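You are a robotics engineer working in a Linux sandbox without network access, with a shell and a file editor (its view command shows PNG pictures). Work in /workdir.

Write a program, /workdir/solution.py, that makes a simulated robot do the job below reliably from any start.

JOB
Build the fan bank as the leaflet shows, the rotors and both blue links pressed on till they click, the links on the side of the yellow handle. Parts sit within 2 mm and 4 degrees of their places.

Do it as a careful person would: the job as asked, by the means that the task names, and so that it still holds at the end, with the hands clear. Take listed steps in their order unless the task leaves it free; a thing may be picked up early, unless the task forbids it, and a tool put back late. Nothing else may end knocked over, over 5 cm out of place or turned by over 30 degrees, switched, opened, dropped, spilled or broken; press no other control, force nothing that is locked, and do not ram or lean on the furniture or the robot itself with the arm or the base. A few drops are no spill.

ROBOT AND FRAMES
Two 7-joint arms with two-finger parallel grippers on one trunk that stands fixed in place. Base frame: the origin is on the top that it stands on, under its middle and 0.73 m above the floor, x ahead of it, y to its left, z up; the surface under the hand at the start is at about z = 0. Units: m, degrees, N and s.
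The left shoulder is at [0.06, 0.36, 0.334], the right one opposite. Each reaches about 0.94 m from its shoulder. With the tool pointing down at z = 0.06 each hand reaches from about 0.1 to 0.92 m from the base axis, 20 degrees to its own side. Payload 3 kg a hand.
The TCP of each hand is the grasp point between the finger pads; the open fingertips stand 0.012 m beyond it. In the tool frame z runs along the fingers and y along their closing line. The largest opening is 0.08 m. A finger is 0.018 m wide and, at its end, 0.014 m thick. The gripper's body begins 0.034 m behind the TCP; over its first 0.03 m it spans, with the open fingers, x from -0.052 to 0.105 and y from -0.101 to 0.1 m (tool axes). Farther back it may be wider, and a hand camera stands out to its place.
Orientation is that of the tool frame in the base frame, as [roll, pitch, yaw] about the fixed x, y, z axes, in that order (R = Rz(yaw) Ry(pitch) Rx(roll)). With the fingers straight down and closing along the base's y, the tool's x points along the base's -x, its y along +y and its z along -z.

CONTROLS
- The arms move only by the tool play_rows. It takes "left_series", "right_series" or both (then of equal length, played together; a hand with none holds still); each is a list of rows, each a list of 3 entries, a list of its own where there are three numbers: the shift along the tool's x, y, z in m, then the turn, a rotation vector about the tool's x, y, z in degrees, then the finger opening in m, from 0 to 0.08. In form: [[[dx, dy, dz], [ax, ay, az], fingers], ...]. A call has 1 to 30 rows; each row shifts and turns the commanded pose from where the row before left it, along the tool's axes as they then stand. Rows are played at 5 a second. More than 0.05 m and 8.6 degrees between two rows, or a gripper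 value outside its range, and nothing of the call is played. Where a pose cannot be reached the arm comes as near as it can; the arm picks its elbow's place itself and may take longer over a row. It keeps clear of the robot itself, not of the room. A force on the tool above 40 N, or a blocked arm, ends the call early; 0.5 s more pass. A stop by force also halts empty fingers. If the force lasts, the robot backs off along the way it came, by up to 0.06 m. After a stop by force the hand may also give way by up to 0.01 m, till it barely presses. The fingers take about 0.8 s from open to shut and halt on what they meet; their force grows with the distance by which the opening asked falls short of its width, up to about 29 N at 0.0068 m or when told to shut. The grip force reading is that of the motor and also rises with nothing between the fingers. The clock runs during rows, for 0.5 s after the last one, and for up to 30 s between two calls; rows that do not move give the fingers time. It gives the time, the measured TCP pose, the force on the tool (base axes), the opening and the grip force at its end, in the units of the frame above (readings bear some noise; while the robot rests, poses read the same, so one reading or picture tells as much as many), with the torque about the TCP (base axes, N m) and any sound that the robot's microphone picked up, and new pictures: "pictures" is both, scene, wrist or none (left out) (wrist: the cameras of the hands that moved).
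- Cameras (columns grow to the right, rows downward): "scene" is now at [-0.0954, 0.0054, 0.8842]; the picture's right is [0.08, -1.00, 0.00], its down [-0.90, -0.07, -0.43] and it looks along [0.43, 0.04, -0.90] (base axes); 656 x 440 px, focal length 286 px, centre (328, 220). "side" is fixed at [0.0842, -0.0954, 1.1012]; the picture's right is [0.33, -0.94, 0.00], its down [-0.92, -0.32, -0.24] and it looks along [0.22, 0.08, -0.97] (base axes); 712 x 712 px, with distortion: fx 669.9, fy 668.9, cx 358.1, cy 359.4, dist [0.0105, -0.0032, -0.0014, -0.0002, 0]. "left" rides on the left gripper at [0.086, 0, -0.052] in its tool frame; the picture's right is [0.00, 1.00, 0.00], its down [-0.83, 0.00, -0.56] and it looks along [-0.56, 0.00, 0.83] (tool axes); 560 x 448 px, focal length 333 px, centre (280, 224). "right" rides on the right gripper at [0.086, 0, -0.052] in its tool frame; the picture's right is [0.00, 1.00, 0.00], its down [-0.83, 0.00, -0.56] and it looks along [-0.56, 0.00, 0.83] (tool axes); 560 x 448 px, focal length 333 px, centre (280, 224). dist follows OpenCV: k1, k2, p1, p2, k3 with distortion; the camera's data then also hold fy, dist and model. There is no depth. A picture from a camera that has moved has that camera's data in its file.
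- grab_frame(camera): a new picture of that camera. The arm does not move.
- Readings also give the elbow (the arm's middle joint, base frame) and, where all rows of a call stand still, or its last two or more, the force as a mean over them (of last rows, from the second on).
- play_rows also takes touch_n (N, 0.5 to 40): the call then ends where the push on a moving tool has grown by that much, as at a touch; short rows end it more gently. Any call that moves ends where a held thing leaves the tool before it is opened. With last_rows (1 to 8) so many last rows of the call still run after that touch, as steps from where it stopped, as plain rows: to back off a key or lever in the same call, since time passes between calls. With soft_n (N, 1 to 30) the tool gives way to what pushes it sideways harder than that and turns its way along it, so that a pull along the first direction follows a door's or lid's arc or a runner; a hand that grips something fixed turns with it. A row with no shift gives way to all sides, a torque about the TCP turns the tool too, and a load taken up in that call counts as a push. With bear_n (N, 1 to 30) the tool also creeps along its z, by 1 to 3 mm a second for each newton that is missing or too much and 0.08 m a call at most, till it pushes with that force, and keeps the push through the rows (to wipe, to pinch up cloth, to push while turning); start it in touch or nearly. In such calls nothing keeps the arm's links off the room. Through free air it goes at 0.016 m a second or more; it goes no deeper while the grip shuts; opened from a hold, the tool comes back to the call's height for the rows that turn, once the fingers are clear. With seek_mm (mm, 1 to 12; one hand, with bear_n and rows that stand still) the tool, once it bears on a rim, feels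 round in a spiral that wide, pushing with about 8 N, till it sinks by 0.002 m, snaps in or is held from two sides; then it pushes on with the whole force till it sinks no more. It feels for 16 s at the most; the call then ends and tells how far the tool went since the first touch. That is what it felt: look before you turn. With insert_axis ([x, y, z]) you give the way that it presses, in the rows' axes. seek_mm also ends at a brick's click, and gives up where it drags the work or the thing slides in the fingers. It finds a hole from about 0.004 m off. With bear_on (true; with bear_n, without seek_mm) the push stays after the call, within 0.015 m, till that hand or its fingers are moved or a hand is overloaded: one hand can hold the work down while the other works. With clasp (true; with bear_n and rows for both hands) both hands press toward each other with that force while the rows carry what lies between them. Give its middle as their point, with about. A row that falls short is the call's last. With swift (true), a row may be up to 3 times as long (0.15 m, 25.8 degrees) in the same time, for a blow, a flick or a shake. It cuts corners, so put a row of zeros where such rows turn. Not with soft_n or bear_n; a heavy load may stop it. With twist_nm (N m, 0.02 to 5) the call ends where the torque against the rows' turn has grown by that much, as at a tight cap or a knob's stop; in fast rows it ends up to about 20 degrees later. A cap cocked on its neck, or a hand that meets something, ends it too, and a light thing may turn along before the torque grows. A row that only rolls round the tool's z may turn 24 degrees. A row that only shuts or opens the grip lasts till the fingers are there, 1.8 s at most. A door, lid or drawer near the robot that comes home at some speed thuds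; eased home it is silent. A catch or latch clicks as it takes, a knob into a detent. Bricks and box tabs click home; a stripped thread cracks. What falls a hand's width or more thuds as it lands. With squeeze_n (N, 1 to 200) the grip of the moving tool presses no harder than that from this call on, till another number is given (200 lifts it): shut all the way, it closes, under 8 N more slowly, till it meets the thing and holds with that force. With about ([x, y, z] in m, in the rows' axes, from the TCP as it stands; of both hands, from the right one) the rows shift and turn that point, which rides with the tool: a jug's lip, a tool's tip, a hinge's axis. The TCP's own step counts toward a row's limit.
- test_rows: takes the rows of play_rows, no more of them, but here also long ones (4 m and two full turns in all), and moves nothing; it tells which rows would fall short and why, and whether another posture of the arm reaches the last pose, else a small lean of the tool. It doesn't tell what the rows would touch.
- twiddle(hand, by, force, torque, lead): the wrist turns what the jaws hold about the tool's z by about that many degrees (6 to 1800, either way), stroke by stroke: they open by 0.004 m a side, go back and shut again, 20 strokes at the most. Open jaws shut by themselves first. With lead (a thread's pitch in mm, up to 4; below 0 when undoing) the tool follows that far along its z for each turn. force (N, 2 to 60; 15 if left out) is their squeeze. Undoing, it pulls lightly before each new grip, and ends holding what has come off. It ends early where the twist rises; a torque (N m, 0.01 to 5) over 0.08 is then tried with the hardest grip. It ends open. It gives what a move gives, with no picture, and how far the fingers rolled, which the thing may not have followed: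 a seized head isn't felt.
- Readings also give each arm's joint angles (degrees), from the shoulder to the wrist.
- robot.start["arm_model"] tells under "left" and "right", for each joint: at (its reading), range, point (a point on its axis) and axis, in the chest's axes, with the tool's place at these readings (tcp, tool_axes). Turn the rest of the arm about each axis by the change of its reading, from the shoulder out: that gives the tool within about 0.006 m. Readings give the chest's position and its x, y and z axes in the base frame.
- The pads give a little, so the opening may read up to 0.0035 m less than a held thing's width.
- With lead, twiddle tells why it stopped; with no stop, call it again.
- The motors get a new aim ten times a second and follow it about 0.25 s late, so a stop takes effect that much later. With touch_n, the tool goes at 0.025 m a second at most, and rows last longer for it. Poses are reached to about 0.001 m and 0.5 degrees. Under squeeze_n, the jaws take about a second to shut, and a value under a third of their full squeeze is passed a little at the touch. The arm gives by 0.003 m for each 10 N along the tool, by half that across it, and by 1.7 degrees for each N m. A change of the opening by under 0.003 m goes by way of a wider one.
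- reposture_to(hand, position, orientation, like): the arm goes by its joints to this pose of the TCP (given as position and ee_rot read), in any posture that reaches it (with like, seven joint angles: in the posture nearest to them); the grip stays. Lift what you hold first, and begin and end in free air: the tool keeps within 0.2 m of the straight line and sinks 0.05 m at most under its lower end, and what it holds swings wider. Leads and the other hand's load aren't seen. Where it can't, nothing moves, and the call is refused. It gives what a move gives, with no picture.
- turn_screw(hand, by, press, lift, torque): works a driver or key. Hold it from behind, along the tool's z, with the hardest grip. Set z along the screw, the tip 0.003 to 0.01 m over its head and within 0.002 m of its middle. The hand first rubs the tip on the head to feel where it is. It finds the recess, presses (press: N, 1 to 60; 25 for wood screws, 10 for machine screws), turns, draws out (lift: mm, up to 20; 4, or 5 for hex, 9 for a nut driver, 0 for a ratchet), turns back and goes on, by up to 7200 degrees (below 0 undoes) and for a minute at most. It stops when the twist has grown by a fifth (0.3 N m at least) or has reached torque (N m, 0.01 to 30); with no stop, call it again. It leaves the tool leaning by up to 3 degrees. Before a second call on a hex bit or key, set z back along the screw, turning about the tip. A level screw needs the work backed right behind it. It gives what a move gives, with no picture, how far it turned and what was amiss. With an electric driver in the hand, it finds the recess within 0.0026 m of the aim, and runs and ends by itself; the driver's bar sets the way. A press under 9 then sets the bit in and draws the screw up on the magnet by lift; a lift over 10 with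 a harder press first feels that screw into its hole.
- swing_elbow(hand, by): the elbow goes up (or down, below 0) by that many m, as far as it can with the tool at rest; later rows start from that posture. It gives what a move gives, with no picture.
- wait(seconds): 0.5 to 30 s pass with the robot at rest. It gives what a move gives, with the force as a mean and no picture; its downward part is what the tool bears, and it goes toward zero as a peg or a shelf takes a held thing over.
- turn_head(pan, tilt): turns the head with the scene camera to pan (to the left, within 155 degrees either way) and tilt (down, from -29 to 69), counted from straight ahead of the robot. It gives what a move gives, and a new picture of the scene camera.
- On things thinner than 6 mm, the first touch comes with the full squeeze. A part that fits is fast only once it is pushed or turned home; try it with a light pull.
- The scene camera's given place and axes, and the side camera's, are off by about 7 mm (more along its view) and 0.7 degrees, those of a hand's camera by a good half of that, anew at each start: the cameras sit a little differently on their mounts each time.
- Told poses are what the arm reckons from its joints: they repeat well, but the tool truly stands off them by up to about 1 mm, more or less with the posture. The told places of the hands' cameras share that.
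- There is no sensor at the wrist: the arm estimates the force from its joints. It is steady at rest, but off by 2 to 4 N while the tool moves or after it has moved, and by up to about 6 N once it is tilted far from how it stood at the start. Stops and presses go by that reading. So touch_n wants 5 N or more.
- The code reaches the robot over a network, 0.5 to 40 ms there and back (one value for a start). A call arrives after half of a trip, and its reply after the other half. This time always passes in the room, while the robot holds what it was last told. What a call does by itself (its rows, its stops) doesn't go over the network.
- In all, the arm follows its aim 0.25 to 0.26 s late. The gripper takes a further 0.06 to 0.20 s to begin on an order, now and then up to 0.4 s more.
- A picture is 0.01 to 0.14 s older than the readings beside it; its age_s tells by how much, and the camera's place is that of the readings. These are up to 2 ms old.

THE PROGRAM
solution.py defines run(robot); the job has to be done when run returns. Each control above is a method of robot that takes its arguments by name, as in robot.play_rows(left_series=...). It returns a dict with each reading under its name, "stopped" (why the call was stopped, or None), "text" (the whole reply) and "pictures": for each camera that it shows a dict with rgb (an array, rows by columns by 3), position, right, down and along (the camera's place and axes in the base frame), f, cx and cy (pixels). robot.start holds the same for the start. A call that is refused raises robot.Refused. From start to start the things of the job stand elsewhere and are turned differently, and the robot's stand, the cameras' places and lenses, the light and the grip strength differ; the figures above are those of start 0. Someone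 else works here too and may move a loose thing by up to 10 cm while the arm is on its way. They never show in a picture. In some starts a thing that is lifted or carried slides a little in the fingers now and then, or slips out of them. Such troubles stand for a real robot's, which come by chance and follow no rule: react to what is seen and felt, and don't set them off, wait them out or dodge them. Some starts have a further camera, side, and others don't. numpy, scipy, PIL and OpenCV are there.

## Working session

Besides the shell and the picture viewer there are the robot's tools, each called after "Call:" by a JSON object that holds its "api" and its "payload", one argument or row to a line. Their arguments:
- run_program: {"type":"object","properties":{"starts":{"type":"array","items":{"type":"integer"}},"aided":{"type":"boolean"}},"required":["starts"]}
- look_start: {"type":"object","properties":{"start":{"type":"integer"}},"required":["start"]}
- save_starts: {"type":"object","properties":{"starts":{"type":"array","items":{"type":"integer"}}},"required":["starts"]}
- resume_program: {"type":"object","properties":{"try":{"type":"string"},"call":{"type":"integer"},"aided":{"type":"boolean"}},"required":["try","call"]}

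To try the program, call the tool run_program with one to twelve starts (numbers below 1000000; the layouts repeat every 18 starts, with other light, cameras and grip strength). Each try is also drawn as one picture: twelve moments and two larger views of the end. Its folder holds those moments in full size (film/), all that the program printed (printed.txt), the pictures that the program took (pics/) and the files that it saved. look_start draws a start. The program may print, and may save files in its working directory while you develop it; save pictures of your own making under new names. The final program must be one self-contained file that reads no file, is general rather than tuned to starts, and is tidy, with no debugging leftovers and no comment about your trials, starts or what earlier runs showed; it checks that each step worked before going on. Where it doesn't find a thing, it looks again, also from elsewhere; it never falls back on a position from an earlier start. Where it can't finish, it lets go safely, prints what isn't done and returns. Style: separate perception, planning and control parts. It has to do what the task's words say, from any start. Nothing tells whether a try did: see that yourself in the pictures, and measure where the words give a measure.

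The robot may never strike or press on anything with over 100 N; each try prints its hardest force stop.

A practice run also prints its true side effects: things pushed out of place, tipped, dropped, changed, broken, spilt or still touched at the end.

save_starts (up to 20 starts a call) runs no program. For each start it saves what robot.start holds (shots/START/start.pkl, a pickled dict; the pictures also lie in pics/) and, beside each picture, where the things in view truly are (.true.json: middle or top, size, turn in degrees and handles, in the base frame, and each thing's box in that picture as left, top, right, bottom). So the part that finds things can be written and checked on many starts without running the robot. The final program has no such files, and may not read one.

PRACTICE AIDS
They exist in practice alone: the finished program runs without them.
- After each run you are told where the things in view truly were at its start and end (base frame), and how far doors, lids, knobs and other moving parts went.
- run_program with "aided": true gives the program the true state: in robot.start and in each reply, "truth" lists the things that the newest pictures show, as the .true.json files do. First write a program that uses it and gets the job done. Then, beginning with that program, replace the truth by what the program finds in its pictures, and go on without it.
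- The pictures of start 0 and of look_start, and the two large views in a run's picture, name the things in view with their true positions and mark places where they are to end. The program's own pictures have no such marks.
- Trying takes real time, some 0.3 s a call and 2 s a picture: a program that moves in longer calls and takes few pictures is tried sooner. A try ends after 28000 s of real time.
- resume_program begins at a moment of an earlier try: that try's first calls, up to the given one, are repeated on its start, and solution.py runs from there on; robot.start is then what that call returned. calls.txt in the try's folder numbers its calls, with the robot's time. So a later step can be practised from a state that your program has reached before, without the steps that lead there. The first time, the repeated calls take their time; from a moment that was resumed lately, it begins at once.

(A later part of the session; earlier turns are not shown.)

```bash
cd /workdir && cat dev/p1_base.py dev/p2_parts.py
```

```text
"""Builds the fan bank of the leaflet with two arms: dust filter, three housings, three rotors, two links.

Perception fits the edges of part models to the hand cameras' pictures, which are calibrated on the carrier's pins.
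Planning picks an arm, a grip and a posture for each move, and routes that keep clear of the room and the robot.
Control takes each part, measures it in the fingers against its seat, presses it home by feel and looks whether it
sits. A lying link is first stood up in a stand and gripped anew. After a trouble the bench is looked at afresh.
"""

import contextlib
import copy
import itertools

import cv2
import numpy as np
from scipy import ndimage
from scipy.spatial import ConvexHull
from scipy.spatial.transform import Rotation

MM = 0.001
X, Y, Z = np.eye(3)


# ======================================================================================
# Geometry
# ======================================================================================

def unit(v):
    v = np.asarray(v, float)
    return v / np.maximum(np.linalg.norm(v, axis=-1, keepdims=True), 1e-12)


def dot(a, b):
    return np.sum(a * b, -1)


def apply(R, v):
    return np.einsum("...ij,...j->...i", R, v)


def spin(axis, angle):
    """Rotation matrices about a unit axis, for one angle or an array of angles in radians."""
    x, y, z = axis
    K = np.array([[0, -z, y], [z, 0, -x], [-y, x, 0]])
    a = np.asarray(angle, float)[..., None, None]
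    return np.eye(3) + np.sin(a) * K + (1 - np.cos(a)) * (K @ K)


def turn(axis, degrees):
    return spin(axis, np.radians(degrees))


def wrap(degrees, period=360.0):
    return (degrees + period / 2) % period - period / 2


def heading(v):
    return np.degrees(np.arctan2(v[1], v[0]))


def angle_between(u, v):
    return np.degrees(np.arccos(np.clip(unit(u) @ unit(v), -1, 1)))


class Pose:
    """A rigid placement: position p and rotation matrix R."""

    def __init__(self, p=(0, 0, 0), R=None):
        self.p = np.array(p, float)
        self.R = np.eye(3) if R is None else np.array(R, float)

    def __matmul__(self, other):
        return Pose(self.p + self.R @ other.p, self.R @ other.R)

    def __call__(self, points):
        return np.asarray(points, float) @ self.R.T + self.p

    def inv(self):
        return Pose(-self.R.T @ self.p, self.R.T)

    def shifted(self, by):
        return Pose(self.p + by, self.R)

    def raised(self, by):
        return self.shifted(by * Z)

    def nudged(self, step):
        """Shifted by step[:3] and turned about its own origin by the rotation vector step[3:]."""
        return Pose(self.p + step[:3], Rotation.from_rotvec(step[3:]).as_matrix() @ self.R)

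    def step_to(self, other):
        return np.r_[other.p - self.p, Rotation.from_matrix(other.R @ self.R.T).as_rotvec()]

    def gap_to(self, other):
        """Distance in m and angle in degrees to another pose."""
        step = self.step_to(other)
        return np.linalg.norm(step[:3]), np.degrees(np.linalg.norm(step[3:]))

    @property
    def yaw(self):
        return heading(self.R[:, 0])

    @property
    def tilt(self):
        return angle_between(self.R[:, 2], Z)


def level(p, yaw=0.0):
    return Pose(p, turn(Z, yaw))


def flattened(pose, z):
    return level((*pose.p[:2], z), pose.yaw)


def corners(xs, ys, zs):
    """Corners of a box whose bounds are given in mm."""
    return np.array(list(itertools.product(xs, ys, zs)), float) * MM


def bevelled(box, bevel):
    """Corners of a box whose edges are cut back by so many mm."""
    outer = np.array(box.bounds, float)
    inner = outer + [bevel, -bevel]
    return np.vstack([corners(*np.where(axis[:, None], outer, inner)) for axis in np.eye(3)])


def circle(radius, z, at=(0, 0), n=24):
    """Points of a level circle whose measures are given in mm."""
    a = np.arange(n) * 2 * np.pi / n
    return np.c_[at[0] + radius * np.cos(a), at[1] + radius * np.sin(a), np.full(n, z)] * MM


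def lathe(profile, at=(0, 0), n=24):
    """Vertices of an upright solid of revolution; the profile lists (radius, z) in mm."""
    return np.vstack([circle(radius, z, at, n) for radius, z in profile])


class Solid:
    """A convex body, kept as its bounding planes."""

    def __init__(self, vertices):
        self.vertices = np.asarray(vertices, float)
        planes = np.unique(ConvexHull(self.vertices).equations.round(7), axis=0)
        self.normals, self.offsets = planes[:, :3], planes[:, 3]

    def distance(self, points):
        """A lower bound of each point's distance, below zero inside."""
        return (points @ self.normals.T + self.offsets).max(-1)

    def hides(self, eye, points, margin):
        """Whether the sight line from the eye to each point passes through the body, grown by the margin."""
        start = self.normals @ eye + self.offsets - margin
        rate = (points - eye) @ self.normals.T
        t = -start / np.where(np.abs(rate) < 1e-12, 1e-12, rate)
        enter = np.where(rate < 0, t, -np.inf).max(1)
        leave = np.where(rate >= 0, t, np.inf).min(1)
        return (enter < leave) & (enter < 1) & (leave > 0)


class BoredSolid(Solid):
    """A convex body with a bore of so many mm radius down its z axis, into which one sees from above."""

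    def __init__(self, vertices, bore):
        super().__init__(vertices)
        self.bore, self.top = bore * MM, self.vertices[:, 2].max()

    def hides(self, eye, points, margin):
        mouth = points + (eye - points) * (self.top - points[:, 2:]) / (eye[2] - points[:, 2:])
        in_sight = (np.hypot(*mouth.T[:2]) < self.bore - margin) & (np.hypot(*points.T[:2]) < self.bore + 3 * MM)
        return super().hides(eye, points, margin) & ~in_sight


class Box:
    """A box with bounds in mm along the axes of a pose, grown all round by a radius in mm.

    It may have a bore of so many mm radius through its middle, along z.
    """

    def __init__(self, xs, ys, zs, radius=0.0, pose=Pose(), bore=-np.inf):
        self.bounds, self.radius, self.pose, self.bore = (xs, ys, zs), radius, pose, bore

    def at(self, pose):
        return Box(*self.bounds, self.radius, pose @ self.pose, self.bore)

    def corners(self):
        return self.pose(corners(*self.bounds))

    def lattice(self, spacing):
        """Points that fill the box, about that many mm apart."""
        rows = [np.linspace(*bounds, 1 + int(np.ceil(np.ptp(bounds) / spacing))) for bounds in self.bounds]
        return self.pose(corners(*rows))


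class Obstacles:
    """A set of boxes that tells how far points are from the nearest of them."""

    def __init__(self, boxes):
        self.boxes = boxes
        bounds = np.array([box.bounds for box in boxes], float) * MM
        self.axes = np.concatenate([box.pose.R for box in boxes], 1)
        self.middles = np.array([box.pose.p @ box.pose.R for box in boxes]) + bounds.mean(2)
        self.halves = np.ptp(bounds, axis=2) / 2
        self.radii, self.bores = np.array([(box.radius, box.bore) for box in boxes]).T * MM

    def distances(self, points):
        local = (points @ self.axes).reshape(*points.shape[:-1], -1, 3) - self.middles
        beyond = np.abs(local) - self.halves
        if self.bores.max() > 0:
            beyond[..., 0] = np.maximum(beyond[..., 0], self.bores - np.hypot(local[..., 0], local[..., 1]))
        outside = np.sqrt((np.maximum(beyond, 0) ** 2).sum(-1))
        return outside + np.minimum(beyond.max(-1), 0) - self.radii

    def distance(self, points):
        return self.distances(points).min(-1)

    def around(self, point, reach):
        """Only the boxes that are at most so much farther from the point than the nearest one."""
        distances = self.distances(point)
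        return Obstacles(list(itertools.compress(self.boxes, distances < distances.min() + reach)))
# ======================================================================================
# The kit and the bench. Measures are in mm, in each thing's own frame.
# ======================================================================================

PITCH = 94.0                     # from one fan to the next
BORE = 43.75                     # the radius of a housing's opening
HOLE = 41.25                     # from a fan's middle to its corner holes, along x and y
SLOTS = (-PITCH, 0.0, PITCH)
HOLES = [(x, y) for x in (-HOLE, HOLE) for y in (-HOLE, HOLE)]
PINS = [(x, slot + y) for slot in SLOTS for x, y in HOLES]

# The board's frame lies in the middle of its top, with x away from the robot.
BOARD_TOP = 14.0
BOARD = Box((-150, 150), (-410, 410), (-BOARD_TOP, 0))
RAILS = [Box((28, 150), (y - 6, y + 6), (0, 9)) for y in (-85, 85)]
STANDS = [level(np.array([105, y, 8]) * MM, 90) for y in (-195, -245)]
STAND = Box((-13, 13), (-8, 8), (-8, 0))
CARRIER_ON_BOARD = Pose(np.array([-60, 0, 5]) * MM)
LEAFLET_ON_BOARD = Pose(np.array([175, 0, -BOARD_TOP]) * MM)
TABLE = Box((-430, 390), (-620, 620), (-100, -BOARD_TOP))
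WALLS = [Box((390, 900), (-2000, 2000), (-500, 2000)), Box((-2000, 2000), (-1200, -620), (-500, 2000))]

# The leaflet's frame lies in the middle of its front foot, from which it leans back.
LEAFLET = Box((0, 170), (-210, 210), (0, 305), pose=Pose(R=turn(Y, 30)))

# The carrier's frame lies on its plate in the middle of the pins, with x toward its lip.
CARRIER = [Box((-62, 54), (-152, 152), (-5, 0)), Box((39, 54), (-152, 152), (0, 15)),
           Box((-43.3, -39), (-138, 138), (0, 14.5))]

FINGER_REACH = 12.0              # of the fingertips beyond the tool's point
FINGER_HALF = 9.0


def tool_turn(yaw, lean=0.0):
    """The tool pointing down, leant about its closing line (above 0 lifts the camera) and turned about z."""
    return turn(Z, yaw) @ turn(Y, lean) @ np.diag([-1.0, 1.0, -1.0])


def grip_at(x, y, floor, yaw, lean):
    """The tool over the point x, y of a part, with the lowest edge of its fingertips at the height floor."""
    depth = FINGER_REACH * np.cos(np.radians(lean)) + FINGER_HALF * abs(np.sin(np.radians(lean)))
    return Pose(np.array([x, y, floor + depth]) * MM, tool_turn(yaw, lean))


class Kind:
    """One kind of loose part.

    boxes is its bulk. The fingers meet it over the point grip, down to the height given third, where it is
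    width wide, come at it with that opening and carry it with squeeze newtons. grip_yaws are the tool's turns
    that hold it, and turns those about its own z that leave it the same. seats are its places on the carrier,
    the last entry mm of the way to them are guided by pins or a hub, and clicks tells whether it snaps in there.
    """

    def __init__(self, name, boxes, grip, width, opening, squeeze, grip_yaws, turns, seats, entry, clicks):
        self.name, self.boxes, self.grip, self.grip_yaws, self.turns = name, boxes, grip, grip_yaws, turns
        self.squeeze = squeeze
        self.width, self.opening, self.entry, self.clicks = width * MM, opening * MM, entry * MM, clicks
        self.seats = [level(np.array(seat[:3]) * MM, seat[3]) for seat in seats]
        self.radius = 0.7 * np.linalg.norm(self.points()[:, :2], axis=1).max() / MM

    def points(self):
        return np.vstack([box.corners() for box in self.boxes])


ALL_ROUND = tuple(range(0, 360, 30))

# Its frame lies on the plate in the middle of the holes, with x away from the handle.
FILTER = Kind("dust filter", [Box((-48, 48), (-144, 144), (-3, 0)), Box((-60, -48), (-25, 25), (-3, 15))],
              grip=(-54, 0, 2.5), width=50, opening=64, squeeze=200, grip_yaws=(0, 180), turns=(0,),
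              seats=[(0, 0, 3, 0)], entry=14.5, clicks=False)

# Its frame lies in the middle of its top. It is held by the hub.
HOUSING = Kind("housing", [Box((-46, 46), (-46, 46), (-25, 0))],
               grip=(0, 0, -19.5), width=24, opening=37, squeeze=200, grip_yaws=ALL_ROUND, turns=(0, 90, 180, 270),
               seats=[(0, slot, 28, 0) for slot in SLOTS], entry=11.5, clicks=False)

# Its frame lies in the middle of its label.
ROTOR = Kind("rotor", [Box((-16, 16), (-16, 16), (-20, 0))]
             + [Box((-38, 38), (-17, 17), (-20, -8), pose=level((0, 0, 0), yaw)) for yaw in range(0, 180, 45)],
             grip=(0, 0, -6.8), width=32, opening=45, squeeze=12, grip_yaws=ALL_ROUND, turns=ALL_ROUND,
             seats=[(0, slot, 27, 0) for slot in SLOTS], entry=21, clicks=True)

# Its frame lies between the roots of its pins, with x along their row and z away from their tips.
LINK_PIN = 5.75
LINK = Kind("link", [Box((-13, 13), (-4.5, 4.5), (0, 13)), Box((-7.4, 7.4), (-1.6, 1.6), (-7, 0))],
            grip=(0, 0, 2.5), width=26, opening=37, squeeze=8, grip_yaws=(90, 270), turns=(0, 180),
            seats=[(-HOLE, y, 28, 90) for y in (-PITCH / 2, PITCH / 2)], entry=7, clicks=True)

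KINDS = (FILTER, HOUSING, ROTOR, LINK)


class Part:
    """A part as last seen. One that is wedged leans on other things, so that one picture cannot tell its pose."""

    def __init__(self, kind, pose, wedged=False):
        self.kind, self.pose, self.wedged = kind, pose, wedged

    def boxes(self, against=None):
        """Its bulk, as a part of the given kind meets it: a link is small enough to get into a housing."""
        if against is LINK and self.kind is HOUSING:
            return [Box(*HOUSING.boxes[0].bounds, pose=self.pose, bore=BORE)]
        return [box.at(self.pose) for box in self.kind.boxes]

    def is_like(self, other):
        """Whether both are sightings of the same part."""
        return self.kind is other.kind and self.pose.gap_to(other.pose)[0] < min(0.6 * self.kind.width, 0.02)

    def shift_to(self, pose):
        """How far the part's body moves at most on going to a pose in which it would look as in this one."""
        points = self.kind.boxes[0].corners()
        turns = [heading(pose.R.T @ self.pose.R[:, 0])] if self.kind is ROTOR else self.kind.turns
        return min(np.linalg.norm(pose(level((0, 0, 0), yaw)(points)) - self.pose(points), axis=1).max()
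                   for yaw in turns)


class Bench:
    """What is known of the bench: where its fixtures and the loose parts are, and which seats are filled."""

    def __init__(self, board, leaflet_on_board):
        self.leaflet_on_board = flattened(leaflet_on_board, -BOARD_TOP * MM)
        self.board = flattened(board, BOARD_TOP * MM)
        self.carrier = self.board @ CARRIER_ON_BOARD
        self.loose = []
        self.fitted = []             # the kind and the index of each filled seat

    def note_carrier(self, pose):
        self.carrier = flattened(pose, self.carrier.p[2])

    @property
    def leaflet(self):
        return self.board @ self.leaflet_on_board

    def seat(self, kind, index):
        return self.carrier @ kind.seats[index]

    def open_seats(self, kind):
        return [index for index in range(len(kind.seats)) if (kind, index) not in self.fitted]

    def loose_of(self, kind):
        return [part for part in self.loose if part.kind is kind]

    def fitted_parts(self):
        return [Part(kind, self.seat(kind, index)) for kind, index in self.fitted]

    def large_things(self):
        return [box.at(self.board) for box in WALLS] + [LEAFLET.at(self.leaflet)]

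    def fixtures(self):
        on_board = (TABLE, BOARD, *RAILS, *(STAND.at(stand) for stand in STANDS))
        return [box.at(self.board) for box in on_board] + [box.at(self.carrier) for box in CARRIER]

    def supports(self, kind):
        """All that a part of that kind may rest on."""
        return Obstacles(self.fixtures() + [box for part in self.fitted_parts() for box in part.boxes(kind)])

    def small_things(self, but, within):
        """All that is on the table, but for one part and, if that is a fan's, the rest of the fan at a point."""
        boxes = self.fixtures() + [LEAFLET.at(self.leaflet)]
        for part in self.loose + self.fitted_parts():
            same_fan = {part.kind, but.kind} <= {HOUSING, ROTOR} and np.linalg.norm((part.pose.p - within)[:2]) < 0.02
            if part is not but and not same_fan:
                boxes += part.boxes(but.kind)
        return Obstacles(boxes)

    def is_free(self, part, pose):
        """Whether nothing would stand close around a part that rests in this pose."""
        points = part.kind.points()
        around = np.vstack([circle(k * np.abs(points).max() / MM, 5, n=16) for k in (0, 0.8, 1.6)])
        foot = (*pose.p[:2], pose(points)[:, 2].min())
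        return self.small_things(part, part.pose.p).distance(foot + around).min() > 4 * MM

    def floors_near(self, point, kind):
        """The heights of what a part of that kind may rest on at this point."""
        heights = np.arange(70) * MM
        rings = np.linspace(0, kind.radius, 2 + int(kind.radius / 10))
        probes = point * [1, 1, 0] + np.vstack([circle(ring, 0, n=8) for ring in rings])
        inside = self.supports(kind).distance(probes[:, None] + heights[:, None] * Z) < 0.5 * MM
        return np.unique((inside * heights).max(1))
```

```bash
cd /workdir && cat dev/p4_find.py
```

```text
# ======================================================================================
# Perception: what the things look like
# ======================================================================================

def patches(mask):
    """The middles and the areas in pixels of a mask's patches."""
    _, _, stats, middles = cv2.connectedComponentsWithStats(mask.astype(np.uint8), connectivity=4)
    return middles[1:], stats[1:, cv2.CC_STAT_AREA]


def by_colour(colour, least, most):
    """A finder of the pixels amid patches of that colour, full or pale, with an area between these in square mm."""
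    def find(view, _table):
        found = []
        for shade in (colour, "pale " + colour):
            pixels, areas = patches(view.mask(shade))
            for pixel, area in zip(pixels[areas > 15], areas[areas > 15]):
                scale = view.depth(view.on_plane([pixel], 0.025)[0]) / view.focal[0] / MM
                if least < area * scale ** 2 < most and all(np.hypot(*(pixel - p)) * scale > 4 for p in found):
                    found.append(pixel)
        return found[:8]
    return find


def by_ring(channel, radius, height, cell, least):
    """A finder of the pixels amid level rings at about that height, across which the channel rises outward.

    It looks at the table from straight above, in cells that many mm wide, and lets the edges vote.
    """
    cells = round(radius / cell)
    span = np.arange(-cells - 4, cells + 5)
    across = np.stack(np.meshgrid(span, span, indexing="ij"), -1)
    ring = np.exp(-((np.linalg.norm(across, axis=-1) - radius / cell) / 1.5) ** 2)
    kernel = np.float32(unit(across) * (ring / ring.sum())[..., None])

    def find(view, table):
        xs, ys = np.meshgrid(*(np.arange(*bounds, cell) for bounds in table.bounds[:2]), indexing="ij")
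        grid = table.pose(np.stack([xs, ys, np.full(xs.shape, height - BOARD_TOP)], -1) * MM)
        pixels = np.float32(view.project(grid))
        flat = cv2.remap(view.channel(channel), pixels, None, cv2.INTER_LINEAR, borderMode=cv2.BORDER_REPLICATE)
        slope = np.stack(np.gradient(cv2.GaussianBlur(flat, (0, 0), 1.0)), -1)
        slope /= np.linalg.norm(slope, axis=-1, keepdims=True) + 3.0
        votes = sum(cv2.filter2D(slope[..., k], -1, kernel[..., k]) for k in (0, 1))
        peaks = (votes > least) & (votes == ndimage.maximum_filter(votes, 2 * cells))
        return pixels[peaks][np.argsort(-votes[peaks])[:8]]
    return find


class Look:
    """How a kind of part shows in pictures.

    The finder gives pixels where its point mark may be. It may rest in any of the attitudes, turned by any of the
    yaws; doubt tells how far such a guess may be off. solids are the bodies with which it hides other things.
    held are its outlines about the point where it is gripped. In the fingers anything may be behind it, so only
    those in the steady channels keep their sign there.
    """

    def __init__(self, kind, outlines, solids, finder, mark, yaws, doubt, steady=(), attitudes=(np.eye(3),)):
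        self.outlines, self.solids, self.pivot = outlines, solids, Pose(np.array(kind.grip) * MM)
        self.held = [(outline if outline.channel in steady else outline.unsigned()).at(self.pivot.inv())
                     for outline in outlines]
        self.finder, self.mark = finder, np.array(mark) * MM
        self.yaws, self.doubt, self.attitudes = yaws, doubt, attitudes
        self.resting_doubt = np.minimum(doubt, spread(5, 0.15, 0.15, 15))


def filter_look():
    plate, handle = Solid(FILTER.boxes[0].corners()), Solid(bevelled(FILTER.boxes[1], 0.9))
    outlines = [Outline(plate.vertices, "g or teal", -1, behind=[handle], spacing=6),
                Outline(handle.vertices, "yellow", 1, behind=[Solid(plate.vertices + 2 * MM * X)], spacing=4)]
    outlines += [Outline(circle(2.5, 0, at), "light", -1, behind=[handle], spacing=1.5) for at in PINS]
    return Look(FILTER, outlines, [plate, handle], by_colour("yellow", 200, 2500), (-54, 0, 8),
                range(0, 360, 15), spread(6, 3, 2, 8), steady=("yellow",))


def housing_look():
    body = np.vstack([lathe([(3, 0), (3, -25)], (x, y), 16) for x in (-43, 43) for y in (-43, 43)])
    outlines = [Outline(body, "white", 1, keep=lambda points: points[:, 2] > -0.5 * MM),
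                Outline(body, spacing=5, keep=lambda points: points[:, 2] <= -0.5 * MM),
                Outline(circle(BORE, 0, n=72), "white", -1),
                Outline(lathe([(12, -21), (12, -13), (9.7, -10)], n=36), "red", 1)]
    outlines += [Outline(circle(2.15, 0, at), "white", -1, spacing=1.5) for at in HOLES]
    return Look(HOUSING, outlines, [Solid(HOUSING.points())], by_ring("white", BORE, 35, 2.0, 0.27), (0, 0, 0),
                range(0, 90, 15), spread(5, 6, 8, 10), steady=("red",))


def rotor_look():
    outlines = [Outline(circle(11.15, 0, n=48), "pink", -1, spacing=1.5),
                Outline(lathe([(15.2, 0), (16, -0.8)], n=48))]
    solids = [Solid(lathe([(16, 0), (16, -20)])), Solid(lathe([(42, -8), (42, -20)]))]
    return Look(ROTOR, outlines, solids, by_ring("pink", 11.15, 32, 1.2, 0.36), (0, 0, 0), (0,),
                spread(5, 1.5, 2, 0.01), steady=("pink",))


def link_look():
    body = Solid(bevelled(LINK.boxes[0], 0.8))
    pins = [Solid(lathe([(1.5, 0), (1.5, -4.5), (0.6, -6.7)], (x, 0), 12)) for x in (-LINK_PIN, LINK_PIN)]
    outlines = [Outline(body.vertices, "blue", 1, behind=pins, spacing=1.5)]
    outlines += [Outline(pin.vertices, "gold", 1, behind=[body], spacing=1.5) for pin in pins]
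    return Look(LINK, outlines, [Solid(LINK.points())], by_colour("blue", 60, 750), (0, 0, 6.5), range(0, 360, 30),
                spread(3, 0.6, 1.5, 15), attitudes=(np.eye(3), turn(X, 90), turn(X, 180), turn(Y, 90)))


LOOKS = {FILTER: filter_look(), HOUSING: housing_look(), ROTOR: rotor_look(), LINK: link_look()}

ANY_ATTITUDES = [turn(Z, yaw) @ turn(Y, slope) @ turn(X, roll) for yaw in range(0, 360, 30)
                 for slope in (0, 30, 60) for roll in range(0, 360 if slope else 181, 45)]

BOARD_OUTLINES = [Outline(corners(*BOARD.bounds[:2], (0,)), "teal", 1)]
LEAFLET_OUTLINES = [Outline(LEAFLET.pose(corners((0,), *LEAFLET.bounds[1:])), "white", 1)]
PIN_OUTLINES = [Outline(lathe([(1.9, 0), (1.9, 11.5), (1.05, 14.5)], at, 16), "red", 1, spacing=2,
                        keep=lambda points: points[:, 2] > 3.5 * MM) for at in PINS]
PLATE_OUTLINE = Outline(corners((-61.7, 54), (-151.2, 151.2), (-2.4, 0)), "teal", -1, spacing=8,
                        keep=lambda points: points[:, 0] < 40 * MM)
STAND_OUTLINES = [Outline(corners((x - 2, x + 2), (-8, 8), (-8, 0)), "teal", -1, spacing=2) for x in (-11, 0, 11)]
NEAR_SLACK = 2.4                 # pixels by which the rounded edges of a held part may be off
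LEAFLET_SOLID = Solid(LEAFLET.corners())
BOARD_SIDES = [Solid(corners(xs, ys, (-BOARD_TOP, -2.5))) for side in (-1, 1)
               for xs, ys in (((148 * side, 149 * side), (-409, 409)), ((-149, 149), (408 * side, 409 * side)))]
LIP_SOLID = Solid(corners((49, 54), (-152, 152), (0, 11)))
WALLS_SOLID = BoredSolid(corners((-46, 46), (-46, 46), (-25, -1.2)), BORE)       # a housing, as it hides a link


def blockers_of(*parts):
    return [(part.pose, solid) for part in parts for solid in LOOKS[part.kind].solids]


def finger_blockers(tool, opening):
    half = opening / MM / 2
    return [(tool, Solid(np.vstack([corners((-9.5, 9.5), (side * (half - 1), side * (half + 15)), (-7, 12)),
                                    corners((-11, 11), (side * (half + 10), side * (half + 28)), (-37,))])))
            for side in (-1, 1)]


# ======================================================================================
# Perception: finding and measuring the things
# ======================================================================================

def find_bench(view):
    """The board and the leaflet behind it in a picture of the whole table, or None."""
    teal = ndimage.binary_opening(view.mask("teal"), iterations=2)
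    if teal.sum() < 500:
        return None
    points = view.on_plane(np.argwhere(teal)[:, ::-1], BOARD_TOP * MM)
    (x, y), (width, height), yaw = cv2.minAreaRect(np.float32(points[:, :2]))
    rough = level((x, y, BOARD_TOP * MM), wrap(yaw + 90 * (width > height), 180))
    sideways = [Pose(y * MM * Y) for y in range(-120, 121, 20)]
    board = best_fit(view, BOARD_OUTLINES, [rough @ shift for shift in sideways], spread(30, 10, 0.7, 3))
    guesses = [board.pose @ LEAFLET_ON_BOARD @ shift.shifted(x * MM * X) for x in (0, 30) for shift in sideways]
    leaflet = best_fit(view, LEAFLET_OUTLINES, guesses, spread(20, 2, 0.5, 5))
    if min(board.share, leaflet.share) < 0.4:
        return None
    return Bench(board.pose, board.pose.inv() @ leaflet.pose)


def find_pins(view, carrier):
    """The carrier's pose by its pins, from a guess that may be some centimetres off, or None."""
    middles, areas = patches(view.mask("red"))
    middles = middles[(areas > 8) & (areas < 900)]
    pins = carrier(np.c_[PINS, np.full(len(PINS), 7)] * MM)
    expected = view.project(pins)[view.sees(pins)]
    shifts = (middles[:, None] - expected).reshape(-1, 2)
    shifts = shifts[np.linalg.norm(shifts, axis=1) < 60]
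    if len(shifts) == 0:
        return None
    apart = np.linalg.norm(shifts[:, None, None] + expected[:, None] - middles, axis=-1).min(2)
    shifts = shifts[np.argsort(np.minimum(apart, 10).sum(1))[:6]] / view.focal * view.depth(carrier.p)
    fit = best_fit(view, PIN_OUTLINES, [carrier.shifted(view.camera.R[:, :2] @ shift) for shift in shifts],
                   spread(15, 15, 2, 3))
    return fit.pose if fit.good else None


def calibrate(sightings, carrier):
    """A correction to a hand camera's mount and the carrier's pose, from views of the pins and their pose in each."""
    matches = [Matches(view, PIN_OUTLINES, pose, 2) for view, pose in sightings]
    weights = np.concatenate([match.weights for match in matches])
    doubt = np.r_[spread(30, 0.03, 0.02, 0.1), spread(1, 1, 0.2, 0.2)]
    found = np.zeros(12)

    def misses(step):
        pose, mount = carrier.nudged((found + step)[:6]), Pose().nudged((found + step)[6:])
        return np.concatenate([match.misses(pose, match.view.camera @ mount) for match in matches])

    for reach in (200, 40, 10, 6, 6):
        found += robust_step(misses, weights, found, doubt, reach)
    return Pose().nudged(found[6:]), carrier.nudged(found[:6])


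def resting_guesses(view, pixel, kind, floors):
    """The poses in which a part rests on one of the floors and shows its mark at the pixel."""
    look = LOOKS[kind]
    for floor, attitude, yaw in itertools.product(floors, look.attitudes, look.yaws):
        R = turn(Z, yaw) @ attitude
        height = floor - ((kind.points() - look.mark) @ R[2]).min()
        yield Pose(view.on_plane([pixel], height)[0] - R @ look.mark, R)


def shows_at(view, pixel, kind, pose, slack):
    mark = pose(LOOKS[kind].mark)
    return np.linalg.norm(view.on_plane([pixel], mark[2]) - mark) < slack


def seated_guesses(view, pixel, kind, bench):
    """The poses in which a part is in a seat, wholly or partly, and shows its mark near the pixel."""
    poses = [bench.seat(kind, index).raised(share * kind.entry)
             for index in range(len(kind.seats)) for share in (0, 0.25, 0.5)]
    return [pose for pose in poses if shows_at(view, pixel, kind, pose, 0.01)]


def amid(view, kind, bench):
    """The view with those fixed things in its way that may hide some of a loose part."""
    blockers = [(bench.leaflet, LEAFLET_SOLID)]
    if kind is LINK:
        blockers += [(bench.board, side) for side in BOARD_SIDES]
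        blockers += [(part.pose, WALLS_SOLID) for part in bench.fitted_parts() if part.kind is HOUSING]
    return view.blocked_by(blockers)


def is_hidden(view, part, bench):
    """Whether most of a part's outlines are behind the board or the leaflet."""
    counts = [len(Matches(one, LOOKS[part.kind].outlines, part.pose, 1).points)
              for one in (view, amid(view, part.kind, bench))]
    return counts[1] < 0.5 * counts[0]


def spot(view, kind, bench):
    """The parts of one kind that a picture shows on the table, other than those that are fitted."""
    table, parts = TABLE.at(bench.board), []
    fitted = [part for part in bench.fitted_parts() if part.kind is kind]
    for pixel in LOOKS[kind].finder(view, table):
        point = view.on_plane([pixel], 0.025)
        on_table = Obstacles([table]).distance(point)[0] < 0.03 and amid(view, None, bench).sees(point)[0]
        if on_table and not any(shows_at(view, pixel, kind, part.pose, 4 * MM) for part in fitted):
            floors = bench.floors_near(point[0], kind)
            guesses = [*resting_guesses(view, pixel, kind, floors), *seated_guesses(view, pixel, kind, bench)]
            fit = refine(amid(view, kind, bench), kind, bench, guesses)
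            part, least = Part(kind, fit.pose), FAIR_SHARE if kind is LINK else GOOD_SHARE
            if fit.share > least and not any(part.is_like(other) for other in parts + fitted):
                parts.append(part)
    return parts


def take_stock(view, bench, kinds):
    """Bring the list of loose parts of these kinds up to date with a picture."""
    for kind in kinds:
        if bench.open_seats(kind):
            seen = spot(view, kind, bench)
            gone = [part for part in bench.loose_of(kind) if any(part.is_like(other) for other in seen)
                    or view.sees(part.pose(kind.points()), border=10).all()]
            bench.loose = [part for part in bench.loose if part not in gone] + seen


def lies_plainly(view, link, bench):
    """Whether a link is seen to rest in a stand or in the open, so that this one picture tells its pose."""
    in_stand = any(link.shift_to(bench.board @ stand) < 3 * MM for stand in STANDS)
    fits = Fit(amid(view, LINK, bench), LOOKS[LINK].outlines, link.pose).share > 0.7
    return fits and (in_stand or bench.is_free(link, link.pose))


def crossing(views, pixels):
    """The point nearest to the sight lines through these pixels, and by how much it misses them."""
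    across = np.array([np.eye(3) - np.outer(ray, ray) for ray in (view.rays(p)[0] for view, p in zip(views, pixels))])
    eyes = np.array([view.camera.p for view in views])
    point = np.linalg.lstsq(across.sum(0), apply(across, eyes).sum(0), rcond=None)[0]
    return point, np.linalg.norm(apply(across, point - eyes), axis=1).sum()


def locate_link(views, bench, near):
    """The pose of a loose link near that point, however it leans or is wedged, from two pictures; or None."""
    look, views = LOOKS[LINK], [amid(view, LINK, bench) for view in views]
    crossings = [crossing(views, pixels) for pixels in itertools.product(*(look.finder(view, None) for view in views))]
    marks = [(miss + 0.3 * np.linalg.norm(point - near), point) for point, miss in crossings
             if all(np.linalg.norm(point - part.pose(look.mark)) > 8 * MM for part in bench.fitted_parts())]
    doubt, mark = min(marks, key=lambda entry: entry[0], default=(np.inf, None))
    if doubt > 0.02:
        return None
    fit = best_fit(views, look.outlines, [Pose(mark - R @ look.mark, R) for R in ANY_ATTITUDES], spread(3, 3, 20, 20),
                   merit=lambda fit: fit.evidence)
    return fit.pose if fit.share > FAIR_SHARE else None


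def at_rest(view, pose, kind, bench):
    """Level poses that look about like this one: with the part's pins or its body on a floor, or else as high as it."""
    axis = np.abs(pose.R[2]).argmax()
    R = Rotation.align_vectors([Z], [np.sign(pose.R[2, axis]) * pose.R[:, axis]])[0].as_matrix() @ pose.R
    drops = [pose.p[2] - floor + (points @ R[2]).min() for floor in bench.floors_near(pose.p, kind)
             for points in (kind.points(), kind.boxes[0].corners())]
    least = min((drop for drop in drops if abs(drop) < 2.5 * MM), default=0.0)
    sight = pose.p - view.camera.p
    return [Pose(pose.p - sight * drop / sight[2], R)
            for drop in {least, *(drop for drop in drops if 2.5 * MM < abs(drop) < 9 * MM)}]


def refine(view, kind, bench, guesses):
    """The best fit of a part from these guesses; one that has it lie at rest is preferred."""
    look = LOOKS[kind]
    free = best_fit(view, look.outlines, guesses, look.doubt)
    if free.share > 0.4:
        fits = [fit_model(view, look.outlines, pose, look.resting_doubt, (5, 3, 2, 2))
                for pose in at_rest(view, free.pose, kind, bench)]
        resting = max(fits, key=lambda fit: fit.share - 8 * abs(fit.pose.p[2] - free.pose.p[2]))
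        if resting.share > free.share - 0.12:
            return resting
    return free


def measure(view, part, bench, least=GOOD_SHARE):
    """The pose of a part that lies about where it was last seen, or None."""
    guesses = [part.pose] + [part.pose.shifted(shift) for shift in circle(4, 0, n=6)]
    fit = refine(amid(view, part.kind, bench), part.kind, bench, guesses)
    return fit.pose if fit.share > least else None


def follow(view, part, bench):
    """The pose of a part that has just been measured, or None. Its height and tilt stand unless they fit badly."""
    look = LOOKS[part.kind]
    fit = fit_model(amid(view, part.kind, bench), look.outlines, part.pose, look.resting_doubt)
    return fit.pose if fit.good else measure(view, part, bench, WEAK_SHARE)


def confirm(view, part, bench):
    """The pose of a wedged part if the picture shows it to be still there, or None."""
    fit = fit_model(amid(view, part.kind, bench), LOOKS[part.kind].outlines, part.pose, spread(0.3, 0.1, 0.5, 0.5),
                    (5, 3, 2))
    return fit.pose if fit.share > WEAK_SHARE else None


def measure_hold(view, tool, load):
    """The pose of a held part in the tool's frame, or None. It may have slid down the pads or turned in them."""
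    look = LOOKS[load.kind]
    pads = Pose(R=turn(Y, np.degrees(np.arctan2(-tool.R[2, 0], -tool.R[2, 2]))))      # its z leads down along them
    view, guess = view.within(tool @ pads), pads.inv() @ load.pose @ look.pivot
    doubt = 0.15 * np.r_[MM, MM, MM, np.full(3, 1 / load.kind.radius)]
    fit = Fit(view, look.held, fit_model(view, look.held, guess, doubt, (10, 6, 5, 3, 3, 2, 2)).pose, NEAR_SLACK)
    moved = guess.gap_to(fit.pose)[0] > 0.8 * MM
    if moved or fit.share < 0.7:
        turns = [angle * Y for angle in (0, -5, 5, -12, 12)]
        turns += [angle * Z for angle in (-4, 4, -9, 9, -15, 15) if load.kind is HOUSING]
        slides = [guess.nudged(np.r_[z * MM * Z, np.radians(twist)]) for z in (-2, 0, 2, 4, 6, 8) for twist in turns]
        slid = Fit(view, look.held, best_fit(view, look.held, slides, doubt * [2, 1, 8, 2, 3, 4]).pose, NEAR_SLACK)
        gain = slid.share - fit.share - 1.5e-4 * load.kind.radius * guess.gap_to(slid.pose)[1]
        if gain > (-0.04 if moved else 0.12) and slid.support.sum() > 0.9 * fit.support.sum():
            fit = slid
    return pads @ fit.pose @ look.pivot.inv() if fit.good else None


def carrier_outlines(fitted):
    """The outlines of the carrier's plate, its free pins and the housings on it, with these seats filled."""
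    bodies = {key: [Solid(key[0].seats[key[1]](solid.vertices)) for solid in LOOKS[key[0]].solids] for key in fitted}

    def others(*but):
        return [LIP_SOLID] + [solid for key, solids in bodies.items() if key not in but for solid in solids]

    outlines = [PLATE_OUTLINE.hidden_by(others()[1:])]
    outlines += [pin.hidden_by(others((FILTER, 0))) for k, pin in enumerate(PIN_OUTLINES)
                 if (HOUSING, k // len(HOLES)) not in fitted]
    outlines += [outline.at(HOUSING.seats[index]).hidden_by(others((HOUSING, index), (FILTER, 0)))
                 for kind, index in fitted if kind is HOUSING for outline in LOOKS[HOUSING].outlines]
    return outlines


def measure_carrier(view, fitted, guess, doubt):
    """The carrier's pose where it is about as guessed, or None where too little of it shows."""
    fit = fit_model(view, carrier_outlines(fitted), guess, doubt, (6, 4, 3, 2, 2))
    return fit.pose if fit.good else None


def find_carrier(view, fitted, guess):
    """The carrier's pose, though it may have been shifted by some centimetres, or None."""
    outlines, doubt = carrier_outlines(fitted), spread(4, 1, 0.3, 2)
    fit = fit_model(view, outlines, guess, doubt, (6, 4, 3, 2, 2))
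    if fit.share < 0.7:
        steps = np.arange(-112, 113, 14) * MM
        guesses = [guess @ level((x, y, 0), yaw) for x in steps for y in steps for yaw in (-12, 0, 12)]
        plates = [fit_model(view, [PLATE_OUTLINE], guess, spread(10, 0.1, 0.1, 8), (14, 6)) for guess in guesses]
        plates = [plate.pose for plate in sorted(plates, key=lambda plate: -plate.support.sum())[:12]]
        nearby = [guess.shifted(shift) for radius in (5, 10) for shift in circle(radius, 0, n=radius + 1)]
        fit = max(fit, best_fit(view, outlines, plates + nearby, doubt), key=lambda one: one.good * one.support.sum())
    return fit.pose if fit.good else None


def measure_stand(view, guess, doubt):
    fit = fit_model(view, STAND_OUTLINES, guess, doubt, (6, 4, 3, 2, 2))
    return fit.pose if fit.good else None


def is_seated(view, bench, kind, index, carrier):
    """Whether a picture shows a part of that kind in its seat on the carrier, which is about where it is said."""
    fitted = [key for key in bench.fitted if key != (kind, index)]
    carrier = measure_carrier(view, fitted + [(kind, index)], carrier, spread(1, 0.7, 0.2, 0.4)) or carrier
    over = [Part(other, carrier @ other.seats[k]) for other, k in fitted if KINDS.index(other) >= KINDS.index(kind)]
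    seated = Part(kind, carrier @ kind.seats[index])
    pose = measure(view.blocked_by(blockers_of(*over)), seated, bench, FAIR_SHARE)
    return pose is not None and seated.shift_to(pose) < 2.2 * MM
```

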